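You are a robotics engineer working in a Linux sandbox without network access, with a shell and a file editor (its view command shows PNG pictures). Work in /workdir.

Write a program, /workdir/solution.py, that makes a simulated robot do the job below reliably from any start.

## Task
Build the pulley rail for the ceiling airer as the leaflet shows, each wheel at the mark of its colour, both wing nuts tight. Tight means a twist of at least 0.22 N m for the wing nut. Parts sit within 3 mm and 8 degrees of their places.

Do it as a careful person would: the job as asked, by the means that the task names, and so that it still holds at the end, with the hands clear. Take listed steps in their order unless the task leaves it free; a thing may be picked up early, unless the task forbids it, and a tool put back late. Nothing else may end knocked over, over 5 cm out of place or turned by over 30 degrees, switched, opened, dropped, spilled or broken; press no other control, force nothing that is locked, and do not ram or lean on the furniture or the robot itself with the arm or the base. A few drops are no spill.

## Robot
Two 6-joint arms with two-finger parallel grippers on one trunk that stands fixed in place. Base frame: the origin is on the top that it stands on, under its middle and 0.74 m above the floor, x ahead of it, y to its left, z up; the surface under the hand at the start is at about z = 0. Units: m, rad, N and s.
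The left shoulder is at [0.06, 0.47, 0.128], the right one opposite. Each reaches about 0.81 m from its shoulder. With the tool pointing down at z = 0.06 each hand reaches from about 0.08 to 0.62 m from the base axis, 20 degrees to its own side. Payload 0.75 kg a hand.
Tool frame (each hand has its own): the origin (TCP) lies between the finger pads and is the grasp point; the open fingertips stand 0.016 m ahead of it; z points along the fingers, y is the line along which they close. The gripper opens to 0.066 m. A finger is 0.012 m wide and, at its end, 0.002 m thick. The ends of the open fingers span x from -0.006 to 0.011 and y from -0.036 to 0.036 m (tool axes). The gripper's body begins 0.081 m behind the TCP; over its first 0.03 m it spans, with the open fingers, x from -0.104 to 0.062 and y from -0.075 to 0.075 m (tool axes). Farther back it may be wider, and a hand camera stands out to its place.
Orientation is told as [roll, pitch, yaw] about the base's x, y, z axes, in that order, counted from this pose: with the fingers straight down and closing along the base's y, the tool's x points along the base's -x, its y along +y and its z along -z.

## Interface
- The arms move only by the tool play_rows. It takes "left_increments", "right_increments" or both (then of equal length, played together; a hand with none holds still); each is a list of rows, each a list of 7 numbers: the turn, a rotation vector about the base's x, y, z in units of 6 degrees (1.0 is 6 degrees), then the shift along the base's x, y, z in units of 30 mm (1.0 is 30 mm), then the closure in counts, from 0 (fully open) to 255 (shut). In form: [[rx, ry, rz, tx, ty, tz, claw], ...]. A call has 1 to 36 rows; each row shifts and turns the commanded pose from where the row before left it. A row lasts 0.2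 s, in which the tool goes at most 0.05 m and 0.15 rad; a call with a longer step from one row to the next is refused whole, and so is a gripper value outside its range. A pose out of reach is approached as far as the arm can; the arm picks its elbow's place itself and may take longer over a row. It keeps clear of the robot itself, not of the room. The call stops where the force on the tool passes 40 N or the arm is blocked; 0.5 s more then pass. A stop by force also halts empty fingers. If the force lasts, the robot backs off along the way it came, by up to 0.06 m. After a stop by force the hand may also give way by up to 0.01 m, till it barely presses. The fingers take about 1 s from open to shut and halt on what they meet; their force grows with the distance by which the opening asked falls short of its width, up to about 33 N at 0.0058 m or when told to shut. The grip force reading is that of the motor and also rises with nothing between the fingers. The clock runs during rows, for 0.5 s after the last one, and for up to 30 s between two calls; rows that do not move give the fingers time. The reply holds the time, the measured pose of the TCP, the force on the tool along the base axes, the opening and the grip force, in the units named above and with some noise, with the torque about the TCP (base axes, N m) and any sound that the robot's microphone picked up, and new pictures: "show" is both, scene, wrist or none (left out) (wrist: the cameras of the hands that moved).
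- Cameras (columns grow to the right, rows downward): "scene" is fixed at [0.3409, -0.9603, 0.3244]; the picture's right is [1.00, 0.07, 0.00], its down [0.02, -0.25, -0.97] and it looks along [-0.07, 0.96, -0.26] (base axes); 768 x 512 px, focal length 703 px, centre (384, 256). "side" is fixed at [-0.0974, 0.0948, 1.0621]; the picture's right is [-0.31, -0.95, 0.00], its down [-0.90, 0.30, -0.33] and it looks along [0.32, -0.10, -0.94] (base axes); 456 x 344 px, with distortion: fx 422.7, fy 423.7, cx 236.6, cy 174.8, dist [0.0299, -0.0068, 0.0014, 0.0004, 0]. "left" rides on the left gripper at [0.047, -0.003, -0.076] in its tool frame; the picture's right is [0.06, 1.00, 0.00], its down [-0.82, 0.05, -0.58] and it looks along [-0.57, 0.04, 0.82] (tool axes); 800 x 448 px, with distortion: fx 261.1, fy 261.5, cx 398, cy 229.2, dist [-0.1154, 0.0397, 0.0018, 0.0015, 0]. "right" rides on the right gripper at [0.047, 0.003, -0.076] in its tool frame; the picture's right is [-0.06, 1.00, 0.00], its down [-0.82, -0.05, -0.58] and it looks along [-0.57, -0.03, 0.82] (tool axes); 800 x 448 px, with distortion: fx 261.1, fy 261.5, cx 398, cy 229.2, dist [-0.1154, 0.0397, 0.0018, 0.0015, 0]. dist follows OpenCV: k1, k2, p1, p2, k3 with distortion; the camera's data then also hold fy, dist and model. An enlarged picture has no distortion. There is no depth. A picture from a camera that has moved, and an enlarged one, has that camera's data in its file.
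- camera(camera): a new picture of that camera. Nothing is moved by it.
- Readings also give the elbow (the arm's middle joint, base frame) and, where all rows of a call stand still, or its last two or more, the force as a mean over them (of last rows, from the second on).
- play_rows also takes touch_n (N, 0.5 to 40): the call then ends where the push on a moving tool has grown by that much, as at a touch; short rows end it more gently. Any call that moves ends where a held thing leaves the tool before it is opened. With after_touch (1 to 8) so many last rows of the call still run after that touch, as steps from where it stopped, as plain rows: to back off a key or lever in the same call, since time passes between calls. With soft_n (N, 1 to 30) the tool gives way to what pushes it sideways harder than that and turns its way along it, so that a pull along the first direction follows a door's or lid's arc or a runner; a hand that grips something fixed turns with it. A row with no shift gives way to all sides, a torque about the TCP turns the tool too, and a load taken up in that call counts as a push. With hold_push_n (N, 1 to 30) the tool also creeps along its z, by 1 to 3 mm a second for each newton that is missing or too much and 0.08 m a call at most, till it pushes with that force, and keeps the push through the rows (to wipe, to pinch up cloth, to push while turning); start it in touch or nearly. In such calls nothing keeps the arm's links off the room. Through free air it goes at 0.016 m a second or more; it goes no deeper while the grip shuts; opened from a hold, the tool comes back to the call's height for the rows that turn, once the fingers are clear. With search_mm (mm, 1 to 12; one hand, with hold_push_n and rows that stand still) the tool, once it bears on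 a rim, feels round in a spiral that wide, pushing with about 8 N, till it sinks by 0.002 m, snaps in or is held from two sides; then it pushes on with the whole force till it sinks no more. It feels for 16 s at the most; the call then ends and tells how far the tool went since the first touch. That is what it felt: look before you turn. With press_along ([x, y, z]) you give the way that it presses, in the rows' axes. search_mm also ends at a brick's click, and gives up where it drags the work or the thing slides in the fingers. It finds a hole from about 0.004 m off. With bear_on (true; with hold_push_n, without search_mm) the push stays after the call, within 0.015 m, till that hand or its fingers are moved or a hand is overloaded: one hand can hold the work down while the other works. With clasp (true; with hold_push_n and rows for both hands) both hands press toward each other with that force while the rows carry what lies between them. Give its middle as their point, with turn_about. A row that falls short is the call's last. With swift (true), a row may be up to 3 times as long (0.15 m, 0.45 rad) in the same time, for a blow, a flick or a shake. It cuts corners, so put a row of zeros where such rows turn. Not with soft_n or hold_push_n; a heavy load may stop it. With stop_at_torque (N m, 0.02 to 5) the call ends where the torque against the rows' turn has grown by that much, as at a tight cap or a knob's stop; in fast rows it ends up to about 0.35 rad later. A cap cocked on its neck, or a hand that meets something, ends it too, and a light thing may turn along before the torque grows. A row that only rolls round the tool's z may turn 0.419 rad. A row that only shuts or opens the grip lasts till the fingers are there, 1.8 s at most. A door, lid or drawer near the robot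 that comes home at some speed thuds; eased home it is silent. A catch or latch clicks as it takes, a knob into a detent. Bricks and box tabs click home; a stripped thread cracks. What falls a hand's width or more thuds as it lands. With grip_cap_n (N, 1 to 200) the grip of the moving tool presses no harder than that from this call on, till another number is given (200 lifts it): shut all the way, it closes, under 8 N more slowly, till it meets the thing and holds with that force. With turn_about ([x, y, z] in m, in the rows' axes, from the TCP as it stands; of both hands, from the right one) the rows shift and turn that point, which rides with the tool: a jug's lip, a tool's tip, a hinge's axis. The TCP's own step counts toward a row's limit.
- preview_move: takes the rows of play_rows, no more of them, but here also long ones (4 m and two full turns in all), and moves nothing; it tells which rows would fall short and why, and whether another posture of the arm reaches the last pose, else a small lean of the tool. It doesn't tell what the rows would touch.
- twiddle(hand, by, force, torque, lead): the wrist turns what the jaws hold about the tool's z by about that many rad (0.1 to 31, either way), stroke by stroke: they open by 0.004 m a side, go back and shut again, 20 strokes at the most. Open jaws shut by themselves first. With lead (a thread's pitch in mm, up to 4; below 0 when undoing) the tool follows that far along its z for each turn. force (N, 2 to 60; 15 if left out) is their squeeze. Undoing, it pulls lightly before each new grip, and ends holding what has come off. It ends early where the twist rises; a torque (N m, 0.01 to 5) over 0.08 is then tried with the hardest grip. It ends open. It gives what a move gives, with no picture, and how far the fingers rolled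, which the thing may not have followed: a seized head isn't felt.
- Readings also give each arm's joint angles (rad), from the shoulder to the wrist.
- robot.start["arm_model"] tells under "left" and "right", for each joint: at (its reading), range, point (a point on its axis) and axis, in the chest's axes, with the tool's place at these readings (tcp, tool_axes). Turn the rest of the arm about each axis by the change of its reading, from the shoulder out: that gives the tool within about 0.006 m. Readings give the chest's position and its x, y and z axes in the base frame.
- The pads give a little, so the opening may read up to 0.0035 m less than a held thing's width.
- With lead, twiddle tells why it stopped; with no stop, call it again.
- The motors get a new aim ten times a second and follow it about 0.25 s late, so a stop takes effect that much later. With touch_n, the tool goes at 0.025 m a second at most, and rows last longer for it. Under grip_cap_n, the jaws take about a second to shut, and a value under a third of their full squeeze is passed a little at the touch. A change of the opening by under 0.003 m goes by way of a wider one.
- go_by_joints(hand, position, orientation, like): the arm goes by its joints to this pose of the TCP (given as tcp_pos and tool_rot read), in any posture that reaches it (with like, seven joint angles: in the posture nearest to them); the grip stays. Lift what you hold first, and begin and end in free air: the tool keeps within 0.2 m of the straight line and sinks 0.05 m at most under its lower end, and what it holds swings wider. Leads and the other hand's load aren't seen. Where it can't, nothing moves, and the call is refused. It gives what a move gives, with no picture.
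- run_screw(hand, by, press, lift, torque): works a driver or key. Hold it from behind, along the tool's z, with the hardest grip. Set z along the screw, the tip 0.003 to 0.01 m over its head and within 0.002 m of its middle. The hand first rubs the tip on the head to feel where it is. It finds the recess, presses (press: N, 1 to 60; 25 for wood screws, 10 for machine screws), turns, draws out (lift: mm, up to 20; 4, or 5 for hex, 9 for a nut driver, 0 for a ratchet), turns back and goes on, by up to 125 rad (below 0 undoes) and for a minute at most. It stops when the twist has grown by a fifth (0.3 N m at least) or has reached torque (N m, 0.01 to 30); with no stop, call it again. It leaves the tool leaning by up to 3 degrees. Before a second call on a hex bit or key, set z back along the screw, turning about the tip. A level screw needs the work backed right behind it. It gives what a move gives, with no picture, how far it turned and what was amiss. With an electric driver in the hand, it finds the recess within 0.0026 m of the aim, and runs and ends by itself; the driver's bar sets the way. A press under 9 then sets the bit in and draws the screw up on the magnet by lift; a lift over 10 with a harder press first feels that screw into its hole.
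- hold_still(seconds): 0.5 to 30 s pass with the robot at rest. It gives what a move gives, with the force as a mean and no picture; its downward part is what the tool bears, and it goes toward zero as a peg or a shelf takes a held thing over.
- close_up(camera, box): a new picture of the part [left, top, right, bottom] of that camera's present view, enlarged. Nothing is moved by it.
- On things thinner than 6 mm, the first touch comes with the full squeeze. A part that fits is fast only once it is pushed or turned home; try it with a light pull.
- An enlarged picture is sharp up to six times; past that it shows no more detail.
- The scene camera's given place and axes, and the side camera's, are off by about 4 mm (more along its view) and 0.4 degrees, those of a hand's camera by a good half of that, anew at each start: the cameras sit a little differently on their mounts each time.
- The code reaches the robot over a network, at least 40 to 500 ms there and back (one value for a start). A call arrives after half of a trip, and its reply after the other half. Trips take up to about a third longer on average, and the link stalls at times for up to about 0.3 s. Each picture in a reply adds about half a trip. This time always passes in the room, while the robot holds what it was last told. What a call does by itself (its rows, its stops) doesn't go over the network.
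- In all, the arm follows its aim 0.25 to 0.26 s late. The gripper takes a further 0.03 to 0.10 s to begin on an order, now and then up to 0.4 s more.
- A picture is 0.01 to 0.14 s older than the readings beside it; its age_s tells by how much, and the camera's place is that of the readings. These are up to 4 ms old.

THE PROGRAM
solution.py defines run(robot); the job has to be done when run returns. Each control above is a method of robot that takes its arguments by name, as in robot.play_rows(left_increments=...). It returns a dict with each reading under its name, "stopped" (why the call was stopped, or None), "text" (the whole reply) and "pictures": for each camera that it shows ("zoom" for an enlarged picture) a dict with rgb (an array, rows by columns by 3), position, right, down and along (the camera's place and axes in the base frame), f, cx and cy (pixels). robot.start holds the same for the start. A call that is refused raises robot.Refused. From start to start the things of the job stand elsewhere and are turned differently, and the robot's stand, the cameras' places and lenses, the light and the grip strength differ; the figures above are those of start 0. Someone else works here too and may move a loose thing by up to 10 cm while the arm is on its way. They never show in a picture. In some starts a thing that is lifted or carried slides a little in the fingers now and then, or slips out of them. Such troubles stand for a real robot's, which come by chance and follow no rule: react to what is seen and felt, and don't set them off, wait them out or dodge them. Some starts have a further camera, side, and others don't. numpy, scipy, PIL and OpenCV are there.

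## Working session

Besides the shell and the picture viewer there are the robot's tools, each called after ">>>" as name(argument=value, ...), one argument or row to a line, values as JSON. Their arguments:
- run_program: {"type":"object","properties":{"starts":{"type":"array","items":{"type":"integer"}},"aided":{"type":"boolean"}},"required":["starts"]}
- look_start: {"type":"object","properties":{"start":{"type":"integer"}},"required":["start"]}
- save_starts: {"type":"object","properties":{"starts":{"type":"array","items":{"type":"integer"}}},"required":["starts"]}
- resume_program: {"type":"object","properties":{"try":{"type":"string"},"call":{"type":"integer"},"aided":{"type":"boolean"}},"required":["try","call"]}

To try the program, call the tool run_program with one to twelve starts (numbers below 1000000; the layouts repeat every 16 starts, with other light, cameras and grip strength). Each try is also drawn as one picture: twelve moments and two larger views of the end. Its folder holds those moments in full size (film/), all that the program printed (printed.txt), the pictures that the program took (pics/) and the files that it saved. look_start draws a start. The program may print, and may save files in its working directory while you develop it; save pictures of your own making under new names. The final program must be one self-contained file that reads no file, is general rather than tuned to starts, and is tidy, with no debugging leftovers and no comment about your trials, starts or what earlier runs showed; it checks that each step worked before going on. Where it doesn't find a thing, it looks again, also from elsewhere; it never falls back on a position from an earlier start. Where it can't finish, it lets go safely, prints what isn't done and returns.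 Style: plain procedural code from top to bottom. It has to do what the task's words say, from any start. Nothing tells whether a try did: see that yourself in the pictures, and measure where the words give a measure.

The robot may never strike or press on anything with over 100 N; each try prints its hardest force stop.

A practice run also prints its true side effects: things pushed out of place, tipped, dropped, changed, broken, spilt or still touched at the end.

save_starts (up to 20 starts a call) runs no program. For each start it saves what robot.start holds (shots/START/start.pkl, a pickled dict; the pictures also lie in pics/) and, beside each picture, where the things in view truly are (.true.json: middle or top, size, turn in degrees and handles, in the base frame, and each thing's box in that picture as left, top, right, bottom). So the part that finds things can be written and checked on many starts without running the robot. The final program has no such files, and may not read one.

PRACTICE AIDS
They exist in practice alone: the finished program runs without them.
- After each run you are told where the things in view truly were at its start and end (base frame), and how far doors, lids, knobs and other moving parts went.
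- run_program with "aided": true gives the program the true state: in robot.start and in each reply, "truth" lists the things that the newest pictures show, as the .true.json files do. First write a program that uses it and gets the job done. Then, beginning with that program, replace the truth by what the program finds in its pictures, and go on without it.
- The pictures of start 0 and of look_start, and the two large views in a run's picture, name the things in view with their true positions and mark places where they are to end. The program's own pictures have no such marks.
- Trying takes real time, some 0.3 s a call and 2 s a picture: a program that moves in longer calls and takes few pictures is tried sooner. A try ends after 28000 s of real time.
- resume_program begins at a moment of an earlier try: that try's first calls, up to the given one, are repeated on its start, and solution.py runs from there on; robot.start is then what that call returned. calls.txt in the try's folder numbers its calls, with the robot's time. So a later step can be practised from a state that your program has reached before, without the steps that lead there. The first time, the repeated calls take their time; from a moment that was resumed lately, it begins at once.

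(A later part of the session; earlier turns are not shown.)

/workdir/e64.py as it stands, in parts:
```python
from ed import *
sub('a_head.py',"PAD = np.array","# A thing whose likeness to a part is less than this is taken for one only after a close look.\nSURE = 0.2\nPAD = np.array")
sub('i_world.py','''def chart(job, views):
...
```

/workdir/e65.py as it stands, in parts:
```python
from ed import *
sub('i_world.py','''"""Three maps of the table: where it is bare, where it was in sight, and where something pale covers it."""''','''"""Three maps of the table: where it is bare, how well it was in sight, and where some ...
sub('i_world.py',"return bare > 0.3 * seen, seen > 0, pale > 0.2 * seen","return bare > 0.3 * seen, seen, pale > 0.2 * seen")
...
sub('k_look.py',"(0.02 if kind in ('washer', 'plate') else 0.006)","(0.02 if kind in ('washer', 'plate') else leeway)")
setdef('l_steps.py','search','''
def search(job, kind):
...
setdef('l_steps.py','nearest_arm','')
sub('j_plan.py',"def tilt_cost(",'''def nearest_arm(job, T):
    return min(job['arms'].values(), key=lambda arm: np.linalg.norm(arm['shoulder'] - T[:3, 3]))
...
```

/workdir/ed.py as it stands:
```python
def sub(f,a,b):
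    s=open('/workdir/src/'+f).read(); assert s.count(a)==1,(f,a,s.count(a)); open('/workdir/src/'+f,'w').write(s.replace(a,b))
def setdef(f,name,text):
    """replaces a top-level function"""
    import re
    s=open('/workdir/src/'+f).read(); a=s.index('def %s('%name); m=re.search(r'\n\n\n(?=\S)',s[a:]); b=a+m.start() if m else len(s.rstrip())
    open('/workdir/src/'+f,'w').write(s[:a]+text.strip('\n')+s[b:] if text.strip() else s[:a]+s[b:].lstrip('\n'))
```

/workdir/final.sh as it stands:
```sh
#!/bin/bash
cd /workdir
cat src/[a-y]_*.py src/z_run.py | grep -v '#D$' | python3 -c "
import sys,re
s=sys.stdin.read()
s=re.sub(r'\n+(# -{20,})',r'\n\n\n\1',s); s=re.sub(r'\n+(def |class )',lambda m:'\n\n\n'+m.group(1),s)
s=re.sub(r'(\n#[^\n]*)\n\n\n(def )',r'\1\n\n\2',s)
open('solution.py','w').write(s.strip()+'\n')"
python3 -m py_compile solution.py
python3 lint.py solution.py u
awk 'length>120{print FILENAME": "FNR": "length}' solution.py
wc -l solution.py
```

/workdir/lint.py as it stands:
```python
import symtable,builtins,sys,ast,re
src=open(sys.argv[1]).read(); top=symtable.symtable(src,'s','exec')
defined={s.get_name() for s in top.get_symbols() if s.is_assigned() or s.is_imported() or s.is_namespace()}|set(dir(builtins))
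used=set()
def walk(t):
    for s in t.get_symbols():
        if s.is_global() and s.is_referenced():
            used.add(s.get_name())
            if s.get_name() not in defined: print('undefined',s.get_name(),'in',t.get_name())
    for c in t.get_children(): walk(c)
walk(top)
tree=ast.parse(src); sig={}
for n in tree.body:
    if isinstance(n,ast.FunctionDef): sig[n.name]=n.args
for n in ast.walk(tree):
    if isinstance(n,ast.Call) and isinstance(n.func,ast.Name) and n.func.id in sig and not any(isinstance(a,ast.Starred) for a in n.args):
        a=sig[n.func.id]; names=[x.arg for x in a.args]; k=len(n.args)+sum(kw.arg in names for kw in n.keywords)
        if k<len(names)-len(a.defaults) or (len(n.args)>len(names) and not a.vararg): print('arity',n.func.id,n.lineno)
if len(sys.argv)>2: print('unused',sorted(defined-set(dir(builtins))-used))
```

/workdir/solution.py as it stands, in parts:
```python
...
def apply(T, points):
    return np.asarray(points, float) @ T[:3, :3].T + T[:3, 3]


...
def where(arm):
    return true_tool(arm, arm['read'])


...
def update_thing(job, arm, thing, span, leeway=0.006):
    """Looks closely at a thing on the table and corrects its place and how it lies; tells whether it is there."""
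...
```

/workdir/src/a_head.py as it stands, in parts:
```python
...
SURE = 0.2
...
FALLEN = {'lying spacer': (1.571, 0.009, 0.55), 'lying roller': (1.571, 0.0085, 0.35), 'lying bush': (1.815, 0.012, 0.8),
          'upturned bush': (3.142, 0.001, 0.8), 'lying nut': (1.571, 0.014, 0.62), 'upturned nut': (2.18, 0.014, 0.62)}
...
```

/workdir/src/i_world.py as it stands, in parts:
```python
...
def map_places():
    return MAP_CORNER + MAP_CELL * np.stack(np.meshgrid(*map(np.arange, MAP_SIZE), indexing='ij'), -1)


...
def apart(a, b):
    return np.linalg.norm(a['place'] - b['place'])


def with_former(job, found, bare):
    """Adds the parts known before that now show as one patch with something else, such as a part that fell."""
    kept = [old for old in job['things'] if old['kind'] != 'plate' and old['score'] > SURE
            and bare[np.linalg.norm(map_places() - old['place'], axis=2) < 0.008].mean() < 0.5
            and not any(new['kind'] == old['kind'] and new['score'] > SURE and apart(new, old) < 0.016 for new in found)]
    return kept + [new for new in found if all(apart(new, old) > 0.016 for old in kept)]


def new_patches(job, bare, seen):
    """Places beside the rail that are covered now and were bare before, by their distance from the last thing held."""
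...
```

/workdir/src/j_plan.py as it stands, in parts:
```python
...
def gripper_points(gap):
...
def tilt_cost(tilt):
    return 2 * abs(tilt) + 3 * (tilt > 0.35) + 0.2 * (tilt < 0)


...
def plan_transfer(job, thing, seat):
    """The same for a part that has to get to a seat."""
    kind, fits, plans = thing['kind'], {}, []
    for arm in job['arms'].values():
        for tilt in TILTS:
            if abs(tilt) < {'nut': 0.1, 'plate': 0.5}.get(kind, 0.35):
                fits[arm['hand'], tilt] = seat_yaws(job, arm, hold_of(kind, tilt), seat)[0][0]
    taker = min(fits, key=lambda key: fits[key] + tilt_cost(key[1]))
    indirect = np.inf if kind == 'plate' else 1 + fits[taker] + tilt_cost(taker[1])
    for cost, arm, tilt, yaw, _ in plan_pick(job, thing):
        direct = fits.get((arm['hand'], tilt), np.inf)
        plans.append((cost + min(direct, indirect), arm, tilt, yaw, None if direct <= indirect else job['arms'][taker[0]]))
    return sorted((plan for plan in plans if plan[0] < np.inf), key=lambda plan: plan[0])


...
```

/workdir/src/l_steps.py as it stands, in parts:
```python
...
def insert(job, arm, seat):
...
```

```bash
cd /workdir; cut -c1-900 runs/038_start43/trace.txt
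```

```text
    m6 (p,True,[(0.79)]) m0 (p,True,((0.89),)) m0 (p,True,((0.95),)) (p,False,None) (p,False,None) m1 (p,True,((0.93),)) (p,False,None) (p,False,None) (p,False,None) m0 (p,True,[(0.94)]) m0 (p,True,((0.95),)) m0 (p,True,((0.89),)) m0 (p,True,((0.93),)) (p,False,None) m0 (p,True,((0.94),)) (p,False,None) (p,False,None) m2 (p,True,((0.96),))
[20] patches []
    
[20] [('nut', array([ 0.448, -0.422]), 0.47), ('nut', array([ 0.293, -0.339]), 0.55), ('washer', array([0.316, 0.573]), 0.17), ('nut', array([ 0.695, -0.144]), 0.12), ('washer', array([ 0.461, -0.34 ]), 0.11)]
    
[20] step 16
    
[21] nut [ 0.293 -0.339] right 0 119 1.14 over
    (see,nut,(0.86),([1. ,0.4,1.8]),([0.1,0.1])) 
[24] nut [ 0.294 -0.339] right 0 97 1.09 over
    (see,nut,(0.83),([-0.5,-0.3, 0.2]),([0.2,0.1])) 0.7/7/0.4 0.0/3/0.4 (at,([-0.1,-0.2, 1.5])) (gap,0.0158) (held,(0.81),([ 1.3, 0. , 0.3,-0.3, 0.2,-0.4])) 1.1/8/1.6 | 0.8/7/0.2 0.1/3/0.1 (down,(3.4)) 
[43] nut [ 0.16  -0.005] left 0 270 0.03 
    (see,nut,(0.88),([0.3,1.2,2.4]),([-0.1,-0.1])) 0.5/8/0.2 0.9/3/0.3 (at,([0.7,0.8,0.3])) (gap,0.0158)
[52] tossed nut [ 0.19  -0.005  0.   ]
    
[53] Setback: the nut slipped out of the fingers
    m6 (p,True,[(0.8)]) m1 (p,True,((0.86),)) m0 (p,True,((0.91),)) (p,False,None) (p,False,None) m0 (p,True,((0.94),)) (p,False,None) (p,False,None) (p,False,None) m0 (p,True,[(0.93)]) m0 (p,True,((0.94),)) m0 (p,True,((0.91),)) m0 (p,True,((0.94),)) (p,False,None) m0 (p,True,((0.94),)) (p,False,None) (p,False,None) m1 (p,True,((0.98),))
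[72] patches [[0.233, 0.41], [0.215, 0.482], [0.28, 0.497], [0.235, 0.506], [0.352, 0.505], [0.395, 0.507], [0.39, 0.568]]
    
[72] [('nut', array([ 0.186, -0.028]), 0.47), ('nut', array([ 0.448, -0.421]), 0.46), ('washer', array([0.314, 0.576]), 0.15), ('roller', array([ 0.389, -0.78 ]), 0.11)]
    
[74] nut [ 0.186 -0.028] left 0 290 0.02 
    (see,nut,(0.79),([-0.3, 0.2, 1.9]),([-0.3,-0. ])) (see,lying nut,(0.27),([ 6.5,-6.1,-4.7]),([ 0.5,-0.3])) (see,upturned nut,(0.33),([ 7.8, -1. ,-12.1]),([0.3,0.4])) 
[77] nut [ 0.186 -0.028] left 0 268 0.03 
    (see,nut,(0.86),([0. ,0.5,0.3]),([-0.3,-0.3])) 1.4/8/0.4 0.5/5/0.3 (at,([ 0.6,-0.5, 1. ])) (gap,0.0157) (turn,60) m0 (rail,((0.97),)) (held,(0.84),([-0.9, 0.2,-0.2, 0.1,-0.1,-0.7])) (stud,(0.7),([0.8,0.6])) 0.6/8/0.4 1.3/3/0.3 1.1/2/0.2 0.6/1/0.4 (tip,([-0.6, 0.1, 9.3]),[-0.2,0.6,9.5]) (z,([-0.6, 0.1, 9.3])) (stroke,None,([ 1.1,-0.4, 8.3])) m0 (rail,((0.91),)) (see,nut,(0.78),([1.1,0.4,0.1]),([0.3,0. ])) (see,nut,(0.84),([0.3,1.2,2.4]),([0.5,0.5])) (N,(39.4),(2.0),0.06,False) (see,nut,(0.8),([-0.2, 0.1,-0.9]),([ 0.1,-0.2])) (N,(38.5),(2.1),0.09,False) (see,nut,(0.8),([-0. ,-0.4,-0.8]),([ 0.1,-0.1])) (N,(37.7),(2.0),0.05,False) (see,nut,(0.81),([ 0.2, 0.3,-0.3]),([0.1,0. ])) (N,(37.4),(2.0),0.08,False) (see,nut,(0.81),([ 0.2,-1.1,-0.7]),([ 0.1,-0.1])) (N,(36.7),(1.8),0.1,False) (see,nut,(0.83),([-0.4,-0.2,-0.2]),([ 0. ,-0.1])) (N,(36.4),(1.8),0.08,False) (see,nut,(0.81),([ 0.4,-0.1,-0
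[204] step 17
    
[206] nut [ 0.448 -0.421] right 0 345 0.01 
    (see,nut,(0.8),([-1.2,-1. , 0.5]),([0.5,0.3])) 
[209] nut [ 0.446 -0.422] right 0 5 0.0 
    (see,nut,(0.78),([ 0.3,-0.3, 0.2]),([0.3,0.6])) (see,lying nut,(0.29),([-4.6,-6.4,-8.6]),([-0.,-0.])) (see,upturned nut,(0.31),([ 8.5, 2.6,-8.3]),([-0.1, 0.4])) 1.3/7/0.3 1.3/1/0.1 0.6/1/0.3 (at,([1. ,0.3,1.9])) (gap,0.0158)
[219] tossed nut [ 0.175 -0.005  0.   ]
    
[220] Setback: the nut slipped out of the fingers
    m8 (p,True,[(0.79)]) m0 (p,True,((0.84),)) m0 (p,True,((0.92),)) (p,False,None) (p,False,None) m0 (p,True,((0.95),)) (p,False,None) (p,False,None) (p,False,None) m0 (p,True,[(0.93)]) m0 (p,True,((0.93),)) m0 (p,True,((0.9),)) m1 (p,True,((0.93),)) (p,False,None) m1 (p,True,((0.95),)) (p,False,None) (p,False,None) m1 (p,True,((0.97),))
[240] patches [[0.233, 0.41], [0.215, 0.482], [0.332, 0.475], [0.28, 0.497], [0.233, 0.505], [0.35, 0.504], [0.395, 0.507], [0.385, 0.568]]
    
[240] [('nut', array([0.185, 0.009]), 0.47), ('washer', array([0.313, 0.576]), 0.15), ('roller', array([ 0.39, -0.78]), 0.07)]
    
[241] nut [0.185 0.009] right 0 68 0.0 
    (see,nut,(0.86),([-0.4,-0.7, 3.1]),([0.1,0.1])) 
[244] nut [0.185 0.008] right 0 90 0.0 
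    (see,nut,(0.87),([ 0.2,-0.4, 0.1]),([ 0.3,-0. ])) 0.5/7/0.1 0.5/4/0.1 (at,([-0.6, 0.8, 0.3])) (gap,0.0159) (turn,120) m0 (rail,((0.96),)) (held,(0.83),([ 1.1,-0.2,-0.2,-0.2, 0.2,-0.2])) (stud,(0.64),([0.2,0.7])) 0.8/6/0.4 1.2/1/0.2 1.4/1/0.2 1.4/1/0.6 | 0.8/8/0.3 0.5/3/0.1 (tip,([-0.7,-0.2, 9. ]),[0.1,-1.3,9.8]) (z,([-0.7,-0.2, 9. ])) (stroke,None,([1.1,1.3,7.9])) m1 (rail,((0.93),)) (see,nut,(0.79),([0.1,1.1,0. ]),([-0.1, 0.1])) (see,nut,(0.78),([-0.7,-0.8, 2.5]),([ 0.7,-0.5])) (N,(39.5),(2.0),0.09,False) (see,nut,(0.78),([-0.2, 0.2,-0.6]),([ 0.6,-0.4])) (N,(38.9),(1.9),0.1,False) (see,nut,(0.8),([-0.4,-0.3,-0.8]),([ 0.7,-0.4])) (N,(38.2),(2.1),0.11,False) (see,nut,(0.81),([-0.2, 0. ,-0.6]),([ 0.6,-0.4])) (N,(37.6),(2.1),0.11,False) (see,nut,(0.8),([ 0.2,-0.1,-0.5]),([ 0.6,-0.5])) (N,(37.1),(2.1),0.1,False) (see,nut,(0.8),([-0.1, 0. ,-0.4]),([ 0.6,-0.4])) (N,(36.6),(2.1),0.1,False) 
[362] end
```

View /workdir/runs/038_start43/film.png

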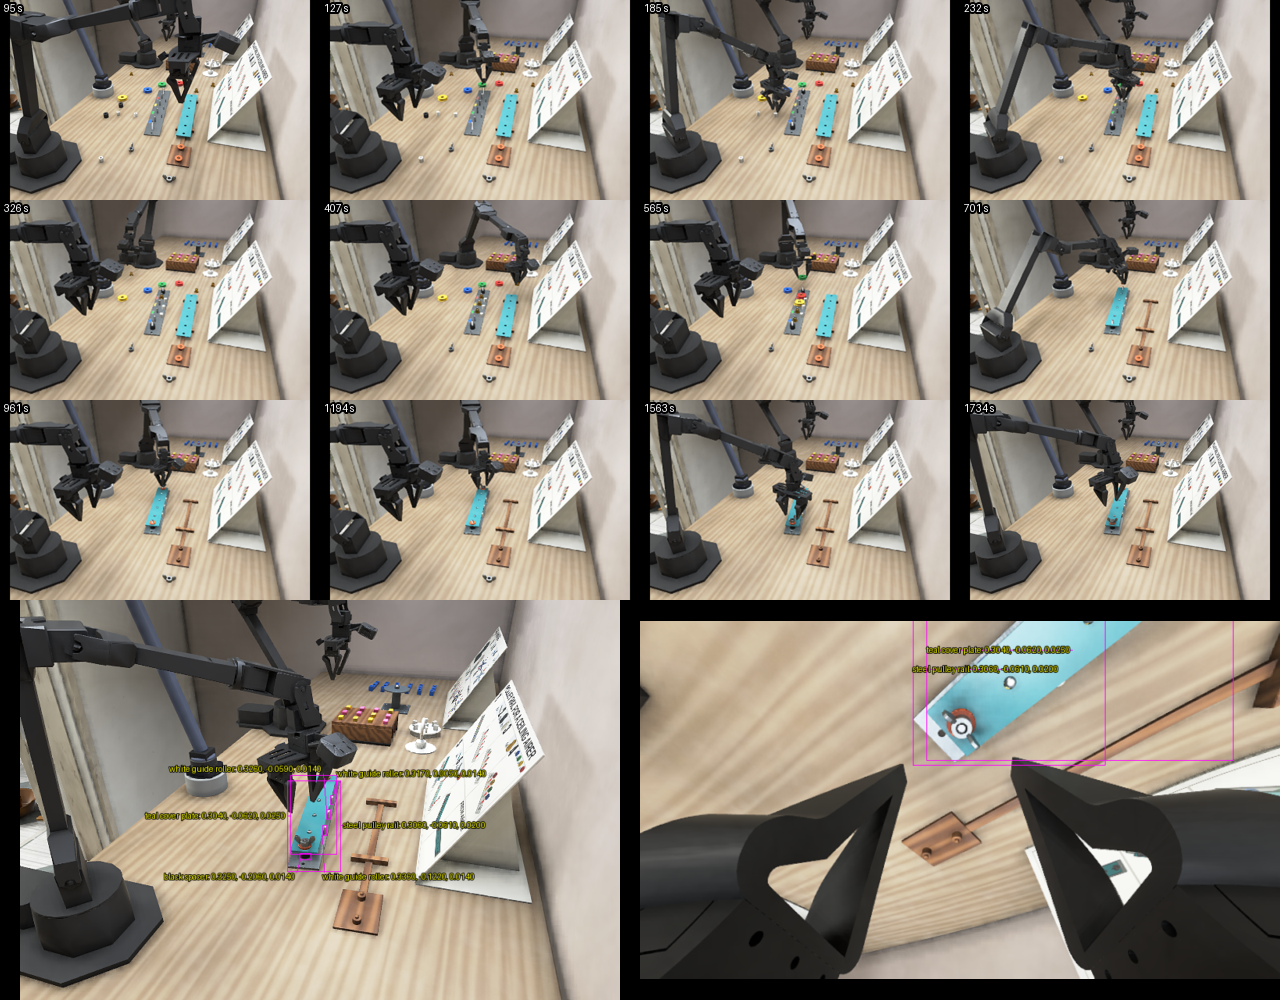

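```bash
cd /workdir; ./final.sh; awk 'length>120{print FNR": "$0}' solution.py
```

```text
unused ['run']
solution.py: 70: 121
solution.py: 1068: 121
solution.py: 1306: 123
solution.py: 1311: 121
solution.py: 1612: 127
solution.py: 1677: 121
2037 solution.py
70: FALLEN = {'lying spacer': (1.571, 0.009, 0.55), 'lying roller': (1.571, 0.0085, 0.35), 'lying bush': (1.815, 0.012, 0.8),
1068:             and not any(new['kind'] == old['kind'] and new['score'] > SURE and apart(new, old) < 0.016 for new in found)]
1306:         plans.append((cost + min(direct, indirect), arm, tilt, yaw, None if direct <= indirect else job['arms'][taker[0]]))
1311:     """The lean at which a fallen part, gripped with this tilt, is put down; on its side if it cannot be stood up yet."""
1612:     if above > leeway + 0.001 + 0.003 * (kind in FALLEN) and apply(where(arm), gripper_points(arm['gap']))[:, 2].min() > 0.002:
1677:         if update_thing(job, arm, thing, span, 0.014) and all(np.linalg.norm(thing['place'] - p) > 0.008 for p in taken):
```

```bash
cd /workdir; cat > tmp/e.py <<'EOF'
import sys; sys.path.insert(0,'/workdir')
from ed import *
sub('a_head.py',"""FALLEN = {'lying spacer': (1.571, 0.009, 0.55), 'lying roller': (1.571, 0.0085, 0.35), 'lying bush': (1.815, 0.012, 0.8),
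          'upturned bush': (3.142, 0.001, 0.8), 'lying nut': (1.571, 0.014, 0.62), 'upturned nut': (2.18, 0.014, 0.62)}""",
"""FALLEN = {'lying spacer': (1.571, 0.009, 0.55), 'lying roller': (1.571, 0.0085, 0.35),
          'lying bush': (1.815, 0.012, 0.8), 'upturned bush': (3.142, 0.001, 0.8),
          'lying nut': (1.571, 0.014, 0.62), 'upturned nut': (2.18, 0.014, 0.62)}""")
setdef('i_world.py','with_former','''
def with_former(job, found, bare):
    """Adds the parts known before that now show as one patch with something else, such as a part that fell."""
    sure = [new for new in found if new['score'] > SURE]
    kept = [old for old in job['things'] if old['kind'] != 'plate' and old['score'] > SURE
            and bare[np.linalg.norm(map_places() - old['place'], axis=2) < 0.008].mean() < 0.5
            and not any(new['kind'] == old['kind'] and apart(new, old) < 0.016 for new in sure)]
    return kept + [new for new in found if all(apart(new, old) > 0.016 for old in kept)]
''')
sub('j_plan.py',"""    taker = min(fits, key=lambda key: fits[key] + tilt_cost(key[1]))
    indirect = np.inf if kind == 'plate' else 1 + fits[taker] + tilt_cost(taker[1])
""","""    hand, tilt = min(fits, key=lambda key: fits[key] + tilt_cost(key[1]))
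    taker, indirect = job['arms'][hand], np.inf if kind == 'plate' else 1 + fits[hand, tilt] + tilt_cost(tilt)
""")
sub('j_plan.py',"None if direct <= indirect else job['arms'][taker[0]]))","None if direct <= indirect else taker))")
sub('j_plan.py','is put down; on its side if it cannot be stood up yet."""','is put down; on its side if it cannot stand yet."""')
sub('l_steps.py',"""    if above > leeway + 0.001 + 0.003 * (kind in FALLEN) and apply(where(arm), gripper_points(arm['gap']))[:, 2].min() > 0.002:
""","""    lowest = apply(where(arm), gripper_points(arm['gap']))[:, 2].min()
    if above > leeway + 0.001 + 0.003 * (kind in FALLEN) and lowest > 0.002:
""")
sub('l_steps.py',"""        if update_thing(job, arm, thing, span, 0.014) and all(np.linalg.norm(thing['place'] - p) > 0.008 for p in taken):
""","""        shown = update_thing(job, arm, thing, span, 0.014)
        if shown and all(np.linalg.norm(thing['place'] - place) > 0.008 for place in taken):
""")
EOF
python3 tmp/e.py; ./final.sh; grep -n "trace\|dbg\|say(\|'goal'\|#D" solution.py; cp solution.py tmp/final_039.py; rm -rf tmp/src_039; cp -r src tmp/src_039
```

```text
unused ['run']
2041 solution.py
```

>>> run_program(
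  starts=[50,51,52,53,54,55,56,57,58,59,60,61],
)

```text
start 50: the program ran to its end; ended at 1397 s after 701 calls; force stops 0; side effects: none; picture: runs/039_start50/film.png
truly, at the start (base frame, m): steel pulley rail middle [0.302, 0.0, 0.02], turned -90.0 degrees; white guide roller middle [0.219, -0.067, 0.009], turned -162.0 degrees; white guide roller middle [0.185, -0.338, 0.009], turned -56.0 degrees; white guide roller middle [0.087, -0.045, 0.009], turned -17.0 degrees; brass bush middle [0.369, -0.024, 0.009], turned 19.0 degrees; red pulley wheel middle [0.282, 0.281, 0.007], turned -118.0 degrees; brass bush middle [0.364, 0.253, 0.009], turned -147.0 degrees; yellow pulley wheel middle [0.126, 0.181, 0.007], turned -105.0 degrees; brass bush middle [0.548, 0.233, 0.009], turned -148.0 degrees; green pulley wheel middle [0.465, 0.302, 0.007], turned 68.0 degrees; brass bush middle [0.489, 0.233, 0.009], turned -136.0 degrees; blue pulley wheel middle [0.247, 0.39, 0.007], turned 125.0 degrees; teal cover plate middle [0.453, -0.002, 0.014], turned -93.0 degrees; black spacer middle [0.443, -0.35, 0.009], turned 106.0 degrees; orange fibre washer middle [0.442, -0.219, 0.016], turned -93.0 degrees; black spacer middle [0.203, -0.197, 0.009], turned -11.0 degrees
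truly, at the end (base frame, m): steel pulley rail middle [0.3, 0.0, 0.02], turned -90.0 degrees; white guide roller middle [0.32, -0.001, 0.014], turned -161.0 degrees; white guide roller middle [0.32, -0.064, 0.014], turned -28.0 degrees; white guide roller middle [0.32, 0.064, 0.014], turned -19.0 degrees; brass bush middle [0.297, -0.096, 0.014], turned 19.0 degrees; red pulley wheel middle [0.299, 0.096, 0.014], turned -134.0 degrees; brass bush middle [0.299, 0.096, 0.014], turned -177.0 degrees; yellow pulley wheel middle [0.298, 0.031, 0.014], turned -106.0 degrees; brass bush middle [0.298, -0.032, 0.014], turned -180.0 degrees; green pulley wheel middle [0.298, -0.032, 0.014], turned 8.0 degrees; brass bush middle [0.298, 0.032, 0.014], turned 180.0 degrees; blue pulley wheel middle [0.298, -0.096, 0.014], turned 4.0 degrees; teal cover plate middle [0.298, 0.0, 0.025], turned -91.0 degrees; black spacer middle [0.297, -0.145, 0.014], turned 151.0 degrees; orange fibre washer middle [0.299, 0.145, 0.029], turned -35.0 degrees; black spacer middle [0.299, 0.145, 0.014], turned 18.0 degrees
The rail is built and both wing nuts are tight.

start 51: the program ran to its end; ended at 1365 s after 665 calls; force stops 0; side effects: none; picture: runs/039_start51/film.png
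truly, at the start (base frame, m): steel pulley rail middle [0.318, -0.049, 0.02], turned -83.0 degrees; white guide roller middle [0.089, -0.238, 0.009], turned -43.0 degrees; white guide roller middle [0.245, -0.308, 0.009], turned -161.0 degrees; white guide roller middle [0.355, -0.277, 0.009], turned 93.0 degrees; brass bush middle [0.229, -0.15, 0.009], turned 82.0 degrees; red pulley wheel middle [0.324, 0.183, 0.007], turned 106.0 degrees; brass bush middle [0.207, 0.17, 0.009], turned -12.0 degrees; yellow pulley wheel middle [0.135, -0.009, 0.007], turned -85.0 degrees; brass bush middle [0.5, 0.006, 0.009], turned -65.0 degrees; green pulley wheel middle [0.336, 0.262, 0.007], turned -113.0 degrees; brass bush middle [0.358, 0.324, 0.009], turned -144.0 degrees; blue pulley wheel middle [0.162, 0.259, 0.007], turned 94.0 degrees; teal cover plate middle [0.43, -0.05, 0.014], turned -90.0 degrees; black spacer middle [0.308, -0.277, 0.009], turned -15.0 degrees; orange fibre washer middle [0.43, -0.268, 0.016], turned -90.0 degrees; black spacer middle [0.509, -0.433, 0.009], turned -157.0 degrees
truly, at the end (base frame, m): steel pulley rail middle [0.313, -0.045, 0.02], turned -83.0 degrees; white guide roller middle [0.325, 0.021, 0.014], turned -43.0 degrees; white guide roller middle [0.341, -0.106, 0.014], turned -160.0 degrees; white guide roller middle [0.333, -0.042, 0.014], turned 152.0 degrees; brass bush middle [0.323, -0.14, 0.014], turned 66.0 degrees; red pulley wheel middle [0.299, 0.051, 0.014], turned 89.0 degrees; brass bush middle [0.307, -0.013, 0.014], turned -44.0 degrees; yellow pulley wheel middle [0.307, -0.013, 0.014], turned -25.0 degrees; brass bush middle [0.315, -0.077, 0.014], turned -111.0 degrees; green pulley wheel middle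 [0.315, -0.077, 0.014], turned -158.0 degrees; brass bush middle [0.299, 0.05, 0.014], turned -174.0 degrees; blue pulley wheel middle [0.323, -0.141, 0.014], turned 50.0 degrees; teal cover plate middle [0.311, -0.045, 0.025], turned -83.0 degrees; black spacer middle [0.293, 0.099, 0.014], turned 0.0 degrees; orange fibre washer middle [0.293, 0.099, 0.029], turned 7.0 degrees; black spacer middle [0.33, -0.189, 0.014], turned -113.0 degrees
The rail is built and both wing nuts are tight.

start 52: the program ran to its end; ended at 1458 s after 732 calls; force stops 0; side effects: none; picture: runs/039_start52/film.png
truly, at the start (base frame, m): steel pulley rail middle [0.309, -0.031, 0.02], turned -93.0 degrees; white guide roller middle [0.157, -0.335, 0.009], turned 56.0 degrees; white guide roller middle [0.061, -0.274, 0.009], turned 166.0 degrees; white guide roller middle [0.219, -0.249, 0.009], turned -132.0 degrees; brass bush middle [0.202, -0.093, 0.009], turned -98.0 degrees; red pulley wheel middle [0.223, 0.189, 0.007], turned -71.0 degrees; brass bush middle [0.206, 0.014, 0.009], turned -152.0 degrees; yellow pulley wheel middle [0.205, 0.076, 0.007], turned 169.0 degrees; brass bush middle [0.415, 0.16, 0.009], turned -143.0 degrees; green pulley wheel middle [0.316, 0.241, 0.007], turned -81.0 degrees; brass bush middle [0.196, 0.269, 0.009], turned 178.0 degrees; blue pulley wheel middle [0.098, 0.13, 0.007], turned 71.0 degrees; teal cover plate middle [0.43, -0.05, 0.014], turned -90.0 degrees; black spacer middle [0.146, -0.056, 0.009], turned 167.0 degrees; orange fibre washer middle [0.43, -0.268, 0.016], turned -90.0 degrees; black spacer middle [0.357, -0.44, 0.009], turned -56.0 degrees
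truly, at the end (base frame, m): steel pulley rail middle [0.3, -0.047, 0.02], turned -93.0 degrees; white guide roller middle [0.32, -0.048, 0.014], turned 143.0 degrees; brass bush middle [0.294, -0.143, 0.014], turned -110.0 degrees; red pulley wheel middle [0.303, 0.05, 0.014], turned -71.0 degrees; brass bush middle [0.297, -0.079, 0.014], turned -154.0 degrees; yellow pulley wheel middle [0.3, -0.015, 0.014], turned 169.0 degrees; brass bush middle [0.3, -0.015, 0.014], turned -176.0 degrees; green pulley wheel middle [0.297, -0.079, 0.014], turned -111.0 degrees; brass bush middle [0.302, 0.049, 0.014], turned 178.0 degrees; blue pulley wheel middle [0.294, -0.143, 0.014], turned 26.0 degrees; teal cover plate middle [0.298, -0.048, 0.025], turned -92.0 degrees; black spacer middle [0.305, 0.098, 0.014], turned -180.0 degrees; orange fibre washer middle [0.304, 0.098, 0.029], turned -18.0 degrees; black spacer middle [0.292, -0.192, 0.014], turned -11.0 degrees; orange fibre washer middle [0.291, -0.192, 0.029], turned -109.0 degrees; wing nut middle [0.305, 0.098, 0.041], turned -57.0 degrees
The rail is built and both wing nuts are tight.

start 53: the program ran to its end; ended at 1731 s after 736 calls; force stops 0; side effects: none; picture: runs/039_start53/film.png
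truly, at the start (base frame, m): steel pulley rail middle [0.234, -0.079, 0.02], turned 88.0 degrees; white guide roller middle [0.447, -0.402, 0.009], turned 148.0 degrees; white guide roller middle [0.056, -0.331, 0.009], turned -100.0 degrees; white guide roller middle [0.501, -0.354, 0.009], turned -117.0 degrees; brass bush middle [0.088, 0.176, 0.009], turned 174.0 degrees; red pulley wheel middle [0.344, 0.071, 0.007], turned -122.0 degrees; brass bush middle [0.446, 0.269, 0.009], turned -5.0 degrees; yellow pulley wheel middle [0.27, 0.169, 0.007], turned -92.0 degrees; brass bush middle [0.508, 0.251, 0.009], turned 61.0 degrees; green pulley wheel middle [0.365, 0.28, 0.007], turned 44.0 degrees; brass bush middle [0.369, 0.166, 0.009], turned 41.0 degrees; blue pulley wheel middle [0.177, 0.155, 0.007], turned -74.0 degrees; teal cover plate middle [0.458, 0.009, 0.014], turned -88.0 degrees; black spacer middle [0.337, -0.233, 0.009], turned 27.0 degrees; orange fibre washer middle [0.466, -0.209, 0.016], turned -88.0 degrees; black spacer middle [0.211, -0.329, 0.009], turned 38.0 degrees
truly, at the end (base frame, m): steel pulley rail middle [0.231, -0.077, 0.02], turned 89.0 degrees; white guide roller middle [0.21, -0.141, 0.014], turned -151.0 degrees; white guide roller middle [0.212, -0.013, 0.014], turned -115.0 degrees; white guide roller middle [0.211, -0.077, 0.014], turned -59.0 degrees; brass bush middle [0.232, -0.109, 0.014], turned -172.0 degrees; red pulley wheel middle [0.232, -0.173, 0.014], turned -169.0 degrees; brass bush middle [0.234, 0.019, 0.014], turned -48.0 degrees; yellow pulley wheel middle [0.232, -0.109, 0.014], turned -107.0 degrees; brass bush middle [0.233, -0.045, 0.014], turned 16.0 degrees; green pulley wheel middle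 [0.233, -0.045, 0.014], turned -31.0 degrees; brass bush middle [0.232, -0.174, 0.014], turned 10.0 degrees; blue pulley wheel middle [0.234, 0.019, 0.014], turned -66.0 degrees; teal cover plate middle [0.232, -0.077, 0.025], turned -91.0 degrees; black spacer middle [0.235, 0.068, 0.014], turned 61.0 degrees; orange fibre washer middle [0.234, 0.068, 0.029], turned -91.0 degrees; black spacer middle [0.23, -0.222, 0.014], turned 63.0 degrees
Setback: the red is not where it was
The rail is built and both wing nuts are tight.

start 54: the program ran to its end; ended at 1587 s after 722 calls; force stops 0; side effects: none; picture: runs/039_start54/film.png
truly, at the start (base frame, m): steel pulley rail middle [0.311, -0.006, 0.02], turned -89.0 degrees; white guide roller middle [0.173, -0.014, 0.009], turned 145.0 degrees; white guide roller middle [0.417, -0.347, 0.009], turned -169.0 degrees; white guide roller middle [0.246, -0.006, 0.009], turned 143.0 degrees; brass bush middle [0.152, -0.064, 0.009], turned -12.0 degrees; red pulley wheel middle [0.341, 0.219, 0.007], turned -99.0 degrees; brass bush middle [0.404, 0.241, 0.009], turned -72.0 degrees; yellow pulley wheel middle [0.188, 0.171, 0.007], turned 121.0 degrees; brass bush middle [0.4, 0.378, 0.009], turned 130.0 degrees; green pulley wheel middle [0.348, 0.301, 0.007], turned -112.0 degrees; brass bush middle [0.067, 0.21, 0.009], turned 74.0 degrees; blue pulley wheel middle [0.229, 0.324, 0.007], turned 32.0 degrees; teal cover plate middle [0.451, -0.004, 0.014], turned -85.0 degrees; black spacer middle [0.161, -0.115, 0.009], turned 6.0 degrees; orange fibre washer middle [0.471, -0.221, 0.016], turned -85.0 degrees; black spacer middle [0.09, -0.159, 0.009], turned 63.0 degrees
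truly, at the end (base frame, m): steel pulley rail middle [0.306, -0.003, 0.02], turned -91.0 degrees; white guide roller middle [0.326, -0.004, 0.014], turned 145.0 degrees; white guide roller middle [0.325, -0.068, 0.014], turned -111.0 degrees; white guide roller middle [0.327, 0.06, 0.014], turned 127.0 degrees; brass bush middle [0.303, -0.099, 0.014], turned -28.0 degrees; red pulley wheel middle [0.305, 0.093, 0.014], turned -116.0 degrees; brass bush middle [0.304, 0.028, 0.014], turned -119.0 degrees; yellow pulley wheel middle [0.304, 0.028, 0.014], turned 120.0 degrees; brass bush middle [0.305, 0.093, 0.014], turned 69.0 degrees; green pulley wheel middle [0.303, -0.035, 0.014], turned -158.0 degrees; brass bush middle [0.304, -0.035, 0.014], turned 88.0 degrees; blue pulley wheel middle [0.303, -0.099, 0.014], turned 1.0 degrees; teal cover plate middle [0.304, -0.004, 0.025], turned -91.0 degrees; black spacer middle [0.302, -0.149, 0.014], turned -13.0 degrees; orange fibre washer middle [0.306, 0.142, 0.029], turned -23.0 degrees; black spacer middle [0.307, 0.141, 0.014], turned 92.0 degrees
Setback: the spacer is not where it was
The rail is built and both wing nuts are tight.

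start 55: the program ran to its end; ended at 1532 s after 699 calls; force stops 0; side effects: none; picture: runs/039_start55/film.png
truly, at the start (base frame, m): steel pulley rail middle [0.302, -0.046, 0.02], turned -78.0 degrees; white guide roller middle [0.17, -0.324, 0.009], turned 33.0 degrees; white guide roller middle [0.379, -0.419, 0.009], turned -7.0 degrees; white guide roller middle [0.276, -0.291, 0.009], turned 162.0 degrees; brass bush middle [0.096, 0.326, 0.009], turned 47.0 degrees; red pulley wheel middle [0.356, 0.185, 0.007], turned -80.0 degrees; brass bush middle [0.293, 0.328, 0.009], turned 117.0 degrees; yellow pulley wheel middle [0.258, 0.197, 0.007], turned -113.0 degrees; brass bush middle [0.108, 0.032, 0.009], turned -41.0 degrees; green pulley wheel middle [0.429, 0.287, 0.007], turned 86.0 degrees; brass bush middle [0.662, 0.204, 0.009], turned 63.0 degrees; blue pulley wheel middle [0.177, 0.205, 0.007], turned -10.0 degrees; teal cover plate middle [0.443, -0.022, 0.014], turned -89.0 degrees; black spacer middle [0.27, -0.429, 0.009], turned -159.0 degrees; orange fibre washer middle [0.446, -0.24, 0.016], turned -89.0 degrees; black spacer middle [0.313, -0.369, 0.009], turned -154.0 degrees
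truly, at the end (base frame, m): steel pulley rail middle [0.294, -0.056, 0.02], turned -80.0 degrees; white guide roller middle [0.325, -0.115, 0.014], turned 39.0 degrees; brass bush middle [0.286, -0.025, 0.014], turned 48.0 degrees; red pulley wheel middle [0.274, 0.038, 0.014], turned -95.0 degrees; brass bush middle [0.274, 0.038, 0.014], turned 117.0 degrees; yellow pulley wheel middle [0.286, -0.024, 0.014], turned -113.0 degrees; brass bush middle [0.309, -0.15, 0.014], turned -27.0 degrees; green pulley wheel middle [0.298, -0.088, 0.014], turned 40.0 degrees; blue pulley wheel middle [0.309, -0.15, 0.014], turned -55.0 degrees; teal cover plate middle [0.292, -0.056, 0.025], turned -80.0 degrees; black spacer middle [0.318, -0.199, 0.014], turned -130.0 degrees; orange fibre washer middle [0.265, 0.086, 0.029], turned -78.0 degrees; black spacer middle [0.266, 0.087, 0.014], turned -80.0 degrees; orange fibre washer middle [0.318, -0.199, 0.029], turned -107.0 degrees; wing nut middle [0.265, 0.086, 0.041], turned -54.0 degrees; wing nut middle [0.318, -0.199, 0.041], turned 13.0 degrees
The rail is built and both wing nuts are tight.

start 56: the program ran to its end; ended at 1469 s after 706 calls; force stops 0; side effects: none; picture: runs/039_start56/film.png
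truly, at the start (base frame, m): steel pulley rail middle [0.289, -0.131, 0.02], turned -94.0 degrees; white guide roller middle [0.339, -0.528, 0.009], turned -104.0 degrees; white guide roller middle [0.128, -0.342, 0.009], turned -84.0 degrees; white guide roller middle [0.301, -0.516, 0.009], turned -46.0 degrees; brass bush middle [0.192, -0.145, 0.009], turned -26.0 degrees; red pulley wheel middle [0.244, 0.124, 0.007], turned 93.0 degrees; brass bush middle [0.51, 0.136, 0.009], turned -7.0 degrees; yellow pulley wheel middle [0.116, -0.087, 0.007], turned 171.0 degrees; brass bush middle [0.372, 0.038, 0.009], turned 78.0 degrees; green pulley wheel middle [0.326, 0.231, 0.007], turned -176.0 degrees; brass bush middle [0.236, 0.204, 0.009], turned 150.0 degrees; blue pulley wheel middle [0.17, 0.178, 0.007], turned -165.0 degrees; teal cover plate middle [0.43, -0.15, 0.014], turned -90.0 degrees; black spacer middle [0.339, -0.388, 0.009], turned -49.0 degrees; orange fibre washer middle [0.43, -0.368, 0.016], turned -90.0 degrees; black spacer middle [0.421, -0.574, 0.009], turned -150.0 degrees
truly, at the end (base frame, m): steel pulley rail middle [0.279, -0.138, 0.02], turned -95.0 degrees; white guide roller middle [0.293, -0.204, 0.014], turned -15.0 degrees; white guide roller middle [0.304, -0.076, 0.014], turned -69.0 degrees; white guide roller middle [0.299, -0.14, 0.014], turned 43.0 degrees; brass bush middle [0.268, -0.234, 0.014], turned -56.0 degrees; red pulley wheel middle [0.285, -0.043, 0.014], turned 94.0 degrees; brass bush middle [0.279, -0.107, 0.014], turned -69.0 degrees; yellow pulley wheel middle [0.28, -0.107, 0.014], turned -174.0 degrees; brass bush middle [0.274, -0.17, 0.014], turned 92.0 degrees; green pulley wheel middle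 [0.274, -0.17, 0.014], turned -131.0 degrees; brass bush middle [0.286, -0.043, 0.014], turned 135.0 degrees; blue pulley wheel middle [0.268, -0.233, 0.014], turned 165.0 degrees; teal cover plate middle [0.277, -0.139, 0.025], turned -95.0 degrees; black spacer middle [0.29, 0.007, 0.014], turned 25.0 degrees; orange fibre washer middle [0.29, 0.007, 0.029], turned 164.0 degrees; black spacer middle [0.264, -0.282, 0.014], turned -93.0 degrees
Setback: the green is not where it was
The rail is built and both wing nuts are tight.

start 57: the program ran to its end; ended at 1405 s after 682 calls; force stops 0; side effects: none; picture: runs/039_start57/film.png
truly, at the start (base frame, m): steel pulley rail middle [0.318, -0.065, 0.02], turned -97.0 degrees; white guide roller middle [0.274, -0.334, 0.009], turned 138.0 degrees; white guide roller middle [0.22, -0.305, 0.009], turned -141.0 degrees; white guide roller middle [0.186, -0.332, 0.009], turned -31.0 degrees; brass bush middle [0.43, 0.176, 0.009], turned -81.0 degrees; red pulley wheel middle [0.335, 0.26, 0.007], turned 146.0 degrees; brass bush middle [0.519, 0.272, 0.009], turned 12.0 degrees; yellow pulley wheel middle [0.179, 0.204, 0.007], turned 139.0 degrees; brass bush middle [0.431, 0.22, 0.009], turned 2.0 degrees; green pulley wheel middle [0.428, 0.295, 0.007], turned -100.0 degrees; brass bush middle [0.3, 0.151, 0.009], turned -100.0 degrees; blue pulley wheel middle [0.203, 0.281, 0.007], turned 73.0 degrees; teal cover plate middle [0.43, -0.05, 0.014], turned -90.0 degrees; black spacer middle [0.362, -0.336, 0.009], turned -36.0 degrees; orange fibre washer middle [0.43, -0.268, 0.016], turned -90.0 degrees; black spacer middle [0.593, -0.35, 0.009], turned 100.0 degrees
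truly, at the end (base frame, m): steel pulley rail middle [0.313, -0.065, 0.02], turned -97.0 degrees; white guide roller middle [0.325, -0.131, 0.014], turned -178.0 degrees; white guide roller middle [0.341, -0.004, 0.014], turned -82.0 degrees; white guide roller middle [0.333, -0.068, 0.014], turned -1.0 degrees; brass bush middle [0.307, -0.097, 0.014], turned -127.0 degrees; red pulley wheel middle [0.324, 0.03, 0.014], turned 116.0 degrees; brass bush middle [0.324, 0.03, 0.014], turned -17.0 degrees; yellow pulley wheel middle [0.315, -0.034, 0.014], turned 108.0 degrees; brass bush middle [0.315, -0.033, 0.014], turned -44.0 degrees; green pulley wheel middle [0.307, -0.097, 0.014], turned 169.0 degrees; brass bush middle [0.299, -0.16, 0.014], turned -147.0 degrees; blue pulley wheel middle [0.299, -0.16, 0.014], turned 29.0 degrees; teal cover plate middle [0.311, -0.064, 0.025], turned -98.0 degrees; black spacer middle [0.33, 0.079, 0.014], turned -7.0 degrees; orange fibre washer middle [0.33, 0.079, 0.029], turned -36.0 degrees; black spacer middle [0.293, -0.208, 0.014], turned -141.0 degrees
The rail is built and both wing nuts are tight.

start 58: the program ran to its end; ended at 1488 s after 753 calls; force stops 0; side effects: none; picture: runs/039_start58/film.png
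truly, at the start (base frame, m): steel pulley rail middle [0.297, -0.031, 0.02], turned -95.0 degrees; white guide roller middle [0.187, -0.28, 0.009], turned 165.0 degrees; white guide roller middle [0.285, -0.371, 0.009], turned 144.0 degrees; white guide roller middle [0.223, -0.092, 0.009], turned 88.0 degrees; brass bush middle [0.088, 0.104, 0.009], turned -92.0 degrees; red pulley wheel middle [0.361, 0.232, 0.007], turned -100.0 degrees; brass bush middle [0.153, 0.098, 0.009], turned -10.0 degrees; yellow pulley wheel middle [0.28, 0.201, 0.007], turned -69.0 degrees; brass bush middle [0.279, 0.287, 0.009], turned 94.0 degrees; green pulley wheel middle [0.431, 0.278, 0.007], turned -84.0 degrees; brass bush middle [0.573, 0.23, 0.009], turned 52.0 degrees; blue pulley wheel middle [0.177, 0.294, 0.007], turned -21.0 degrees; teal cover plate middle [0.421, -0.021, 0.014], turned -91.0 degrees; black spacer middle [0.206, -0.435, 0.009], turned 25.0 degrees; orange fibre washer middle [0.419, -0.239, 0.016], turned -91.0 degrees; black spacer middle [0.545, -0.392, 0.009], turned -96.0 degrees
truly, at the end (base frame, m): steel pulley rail middle [0.291, -0.04, 0.02], turned -96.0 degrees; white guide roller middle [0.31, -0.042, 0.014], turned 164.0 degrees; white guide roller middle [0.304, -0.105, 0.014], turned 172.0 degrees; white guide roller middle [0.317, 0.022, 0.014], turned 102.0 degrees; brass bush middle [0.285, -0.071, 0.014], turned -106.0 degrees; red pulley wheel middle [0.299, 0.056, 0.014], turned -116.0 degrees; brass bush middle [0.279, -0.135, 0.014], turned -25.0 degrees; yellow pulley wheel middle [0.292, -0.008, 0.014], turned -100.0 degrees; brass bush middle [0.298, 0.056, 0.014], turned 79.0 degrees; green pulley wheel middle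 [0.285, -0.071, 0.014], turned -145.0 degrees; brass bush middle [0.292, -0.008, 0.014], turned 5.0 degrees; blue pulley wheel middle [0.279, -0.135, 0.014], turned -51.0 degrees; teal cover plate middle [0.288, -0.04, 0.025], turned -96.0 degrees; black spacer middle [0.274, -0.184, 0.014], turned 69.0 degrees; orange fibre washer middle [0.304, 0.105, 0.029], turned -9.0 degrees; black spacer middle [0.304, 0.105, 0.014], turned -22.0 degrees
The rail is built and both wing nuts are tight.

start 59: the program ran to its end; ended at 1631 s after 698 calls; force stops 0; side effects: none; picture: runs/039_start59/film.png
truly, at the start (base frame, m): steel pulley rail middle [0.31, -0.067, 0.02], turned -82.0 degrees; white guide roller middle [0.23, -0.144, 0.009], turned 147.0 degrees; white guide roller middle [0.223, -0.412, 0.009], turned 180.0 degrees; white guide roller middle [0.156, -0.155, 0.009], turned 61.0 degrees; brass bush middle [0.325, 0.345, 0.009], turned 131.0 degrees; red pulley wheel middle [0.338, 0.206, 0.007], turned -129.0 degrees; brass bush middle [0.039, 0.256, 0.009], turned 141.0 degrees; yellow pulley wheel middle [0.115, -0.027, 0.007], turned 13.0 degrees; brass bush middle [0.515, 0.239, 0.009], turned -94.0 degrees; green pulley wheel middle [0.255, 0.166, 0.007], turned 84.0 degrees; brass bush middle [0.44, 0.147, 0.009], turned 100.0 degrees; blue pulley wheel middle [0.203, 0.085, 0.007], turned 64.0 degrees; teal cover plate middle [0.438, -0.074, 0.014], turned -86.0 degrees; black spacer middle [0.138, -0.09, 0.009], turned -79.0 degrees; orange fibre washer middle [0.453, -0.291, 0.016], turned -86.0 degrees; black spacer middle [0.114, -0.182, 0.009], turned 134.0 degrees
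truly, at the end (base frame, m): steel pulley rail middle [0.305, -0.067, 0.02], turned -83.0 degrees; white guide roller middle [0.317, -0.001, 0.014], turned 175.0 degrees; white guide roller middle [0.332, -0.128, 0.014], turned -105.0 degrees; white guide roller middle [0.324, -0.065, 0.014], turned 74.0 degrees; brass bush middle [0.291, 0.028, 0.014], turned 144.0 degrees; red pulley wheel middle [0.291, 0.028, 0.014], turned -145.0 degrees; brass bush middle [0.299, -0.036, 0.014], turned 154.0 degrees; yellow pulley wheel middle [0.299, -0.036, 0.014], turned 118.0 degrees; green pulley wheel middle [0.306, -0.099, 0.014], turned 68.0 degrees; brass bush middle [0.314, -0.162, 0.014], turned 39.0 degrees; blue pulley wheel middle [0.314, -0.162, 0.014], turned 31.0 degrees; teal cover plate middle [0.302, -0.067, 0.025], turned -83.0 degrees; black spacer middle [0.285, 0.077, 0.014], turned -65.0 degrees; orange fibre washer middle [0.285, 0.077, 0.029], turned -79.0 degrees; black spacer middle [0.32, -0.211, 0.014], turned 103.0 degrees; orange fibre washer middle [0.32, -0.211, 0.029], turned -69.0 degrees
The rail is built and both wing nuts are tight.

start 60: the program ran to its end; ended at 1581 s after 691 calls; force stops 0; side effects: none; picture: runs/039_start60/film.png
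truly, at the start (base frame, m): steel pulley rail middle [0.296, -0.057, 0.02], turned -91.0 degrees; white guide roller middle [0.216, -0.282, 0.009], turned 171.0 degrees; white guide roller middle [0.237, 0.034, 0.009], turned 107.0 degrees; white guide roller middle [0.353, -0.141, 0.009], turned -173.0 degrees; brass bush middle [0.655, 0.143, 0.009], turned 107.0 degrees; red pulley wheel middle [0.338, 0.169, 0.007], turned 161.0 degrees; brass bush middle [0.434, 0.311, 0.009], turned 27.0 degrees; yellow pulley wheel middle [0.171, 0.146, 0.007], turned -120.0 degrees; brass bush middle [0.18, 0.225, 0.009], turned -71.0 degrees; green pulley wheel middle [0.433, 0.193, 0.007], turned 166.0 degrees; brass bush middle [0.469, 0.263, 0.009], turned 68.0 degrees; blue pulley wheel middle [0.277, 0.27, 0.007], turned 94.0 degrees; teal cover plate middle [0.449, -0.044, 0.014], turned -93.0 degrees; black spacer middle [0.119, -0.271, 0.009], turned -58.0 degrees; orange fibre washer middle [0.436, -0.262, 0.016], turned -93.0 degrees; black spacer middle [0.305, -0.373, 0.009], turned 80.0 degrees
truly, at the end (base frame, m): steel pulley rail middle [0.288, -0.062, 0.02], turned -92.0 degrees; white guide roller middle [0.306, -0.127, 0.014], turned -155.0 degrees; white guide roller middle [0.311, 0.001, 0.014], turned 121.0 degrees; white guide roller middle [0.308, -0.063, 0.014], turned -145.0 degrees; brass bush middle [0.283, -0.158, 0.014], turned 31.0 degrees; red pulley wheel middle [0.289, 0.034, 0.014], turned 154.0 degrees; brass bush middle [0.29, 0.034, 0.014], turned 42.0 degrees; yellow pulley wheel middle [0.287, -0.03, 0.014], turned -126.0 degrees; brass bush middle [0.285, -0.094, 0.014], turned -102.0 degrees; green pulley wheel middle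 [0.285, -0.094, 0.014], turned 105.0 degrees; brass bush middle [0.287, -0.03, 0.014], turned 24.0 degrees; blue pulley wheel middle [0.284, -0.158, 0.014], turned 48.0 degrees; teal cover plate middle [0.286, -0.062, 0.025], turned -92.0 degrees; black spacer middle [0.291, 0.083, 0.014], turned -29.0 degrees; orange fibre washer middle [0.291, 0.082, 0.029], turned -97.0 degrees; black spacer middle [0.282, -0.207, 0.014], turned 110.0 degrees
The rail is built and both wing nuts are tight.

start 61: the program ran to its end; ended at 1470 s after 734 calls; force stops 0; side effects: none; picture: runs/039_start61/film.png
truly, at the start (base frame, m): steel pulley rail middle [0.312, -0.095, 0.02], turned -89.0 degrees; white guide roller middle [0.361, -0.421, 0.009], turned -43.0 degrees; white guide roller middle [0.208, -0.127, 0.009], turned 72.0 degrees; white guide roller middle [0.25, -0.386, 0.009], turned 35.0 degrees; brass bush middle [0.116, -0.127, 0.009], turned 137.0 degrees; red pulley wheel middle [0.346, 0.158, 0.007], turned -155.0 degrees; brass bush middle [0.239, -0.057, 0.009], turned 28.0 degrees; yellow pulley wheel middle [0.154, 0.121, 0.007], turned 34.0 degrees; brass bush middle [0.425, 0.166, 0.009], turned 26.0 degrees; green pulley wheel middle [0.432, 0.25, 0.007], turned 94.0 degrees; brass bush middle [0.47, 0.115, 0.009], turned 134.0 degrees; blue pulley wheel middle [0.145, 0.227, 0.007], turned -69.0 degrees; teal cover plate middle [0.416, -0.09, 0.014], turned -90.0 degrees; black spacer middle [0.4, -0.449, 0.009], turned -20.0 degrees; orange fibre washer middle [0.416, -0.308, 0.016], turned -90.0 degrees; black spacer middle [0.188, -0.175, 0.009], turned -39.0 degrees
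truly, at the end (base frame, m): steel pulley rail middle [0.307, -0.102, 0.02], turned -89.0 degrees; white guide roller middle [0.327, -0.166, 0.014], turned 16.0 degrees; white guide roller middle [0.326, -0.038, 0.014], turned 146.0 degrees; white guide roller middle [0.327, -0.102, 0.014], turned 94.0 degrees; brass bush middle [0.306, -0.198, 0.014], turned 105.0 degrees; red pulley wheel middle [0.304, -0.007, 0.014], turned -170.0 degrees; brass bush middle [0.305, -0.134, 0.014], turned 41.0 degrees; yellow pulley wheel middle [0.304, -0.071, 0.014], turned 32.0 degrees; brass bush middle [0.304, -0.006, 0.014], turned 10.0 degrees; green pulley wheel middle [0.305, -0.134, 0.014], turned 93.0 degrees; brass bush middle [0.304, -0.07, 0.014], turned 87.0 degrees; blue pulley wheel middle [0.306, -0.198, 0.014], turned -100.0 degrees; teal cover plate middle [0.304, -0.102, 0.025], turned -89.0 degrees; black spacer middle [0.306, -0.247, 0.014], turned 24.0 degrees; orange fibre washer middle [0.303, 0.043, 0.029], turned -89.0 degrees; black spacer middle [0.303, 0.043, 0.014], turned -41.0 degrees
Setback: the roller is not where it was
The rail is built and both wing nuts are tight.
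```

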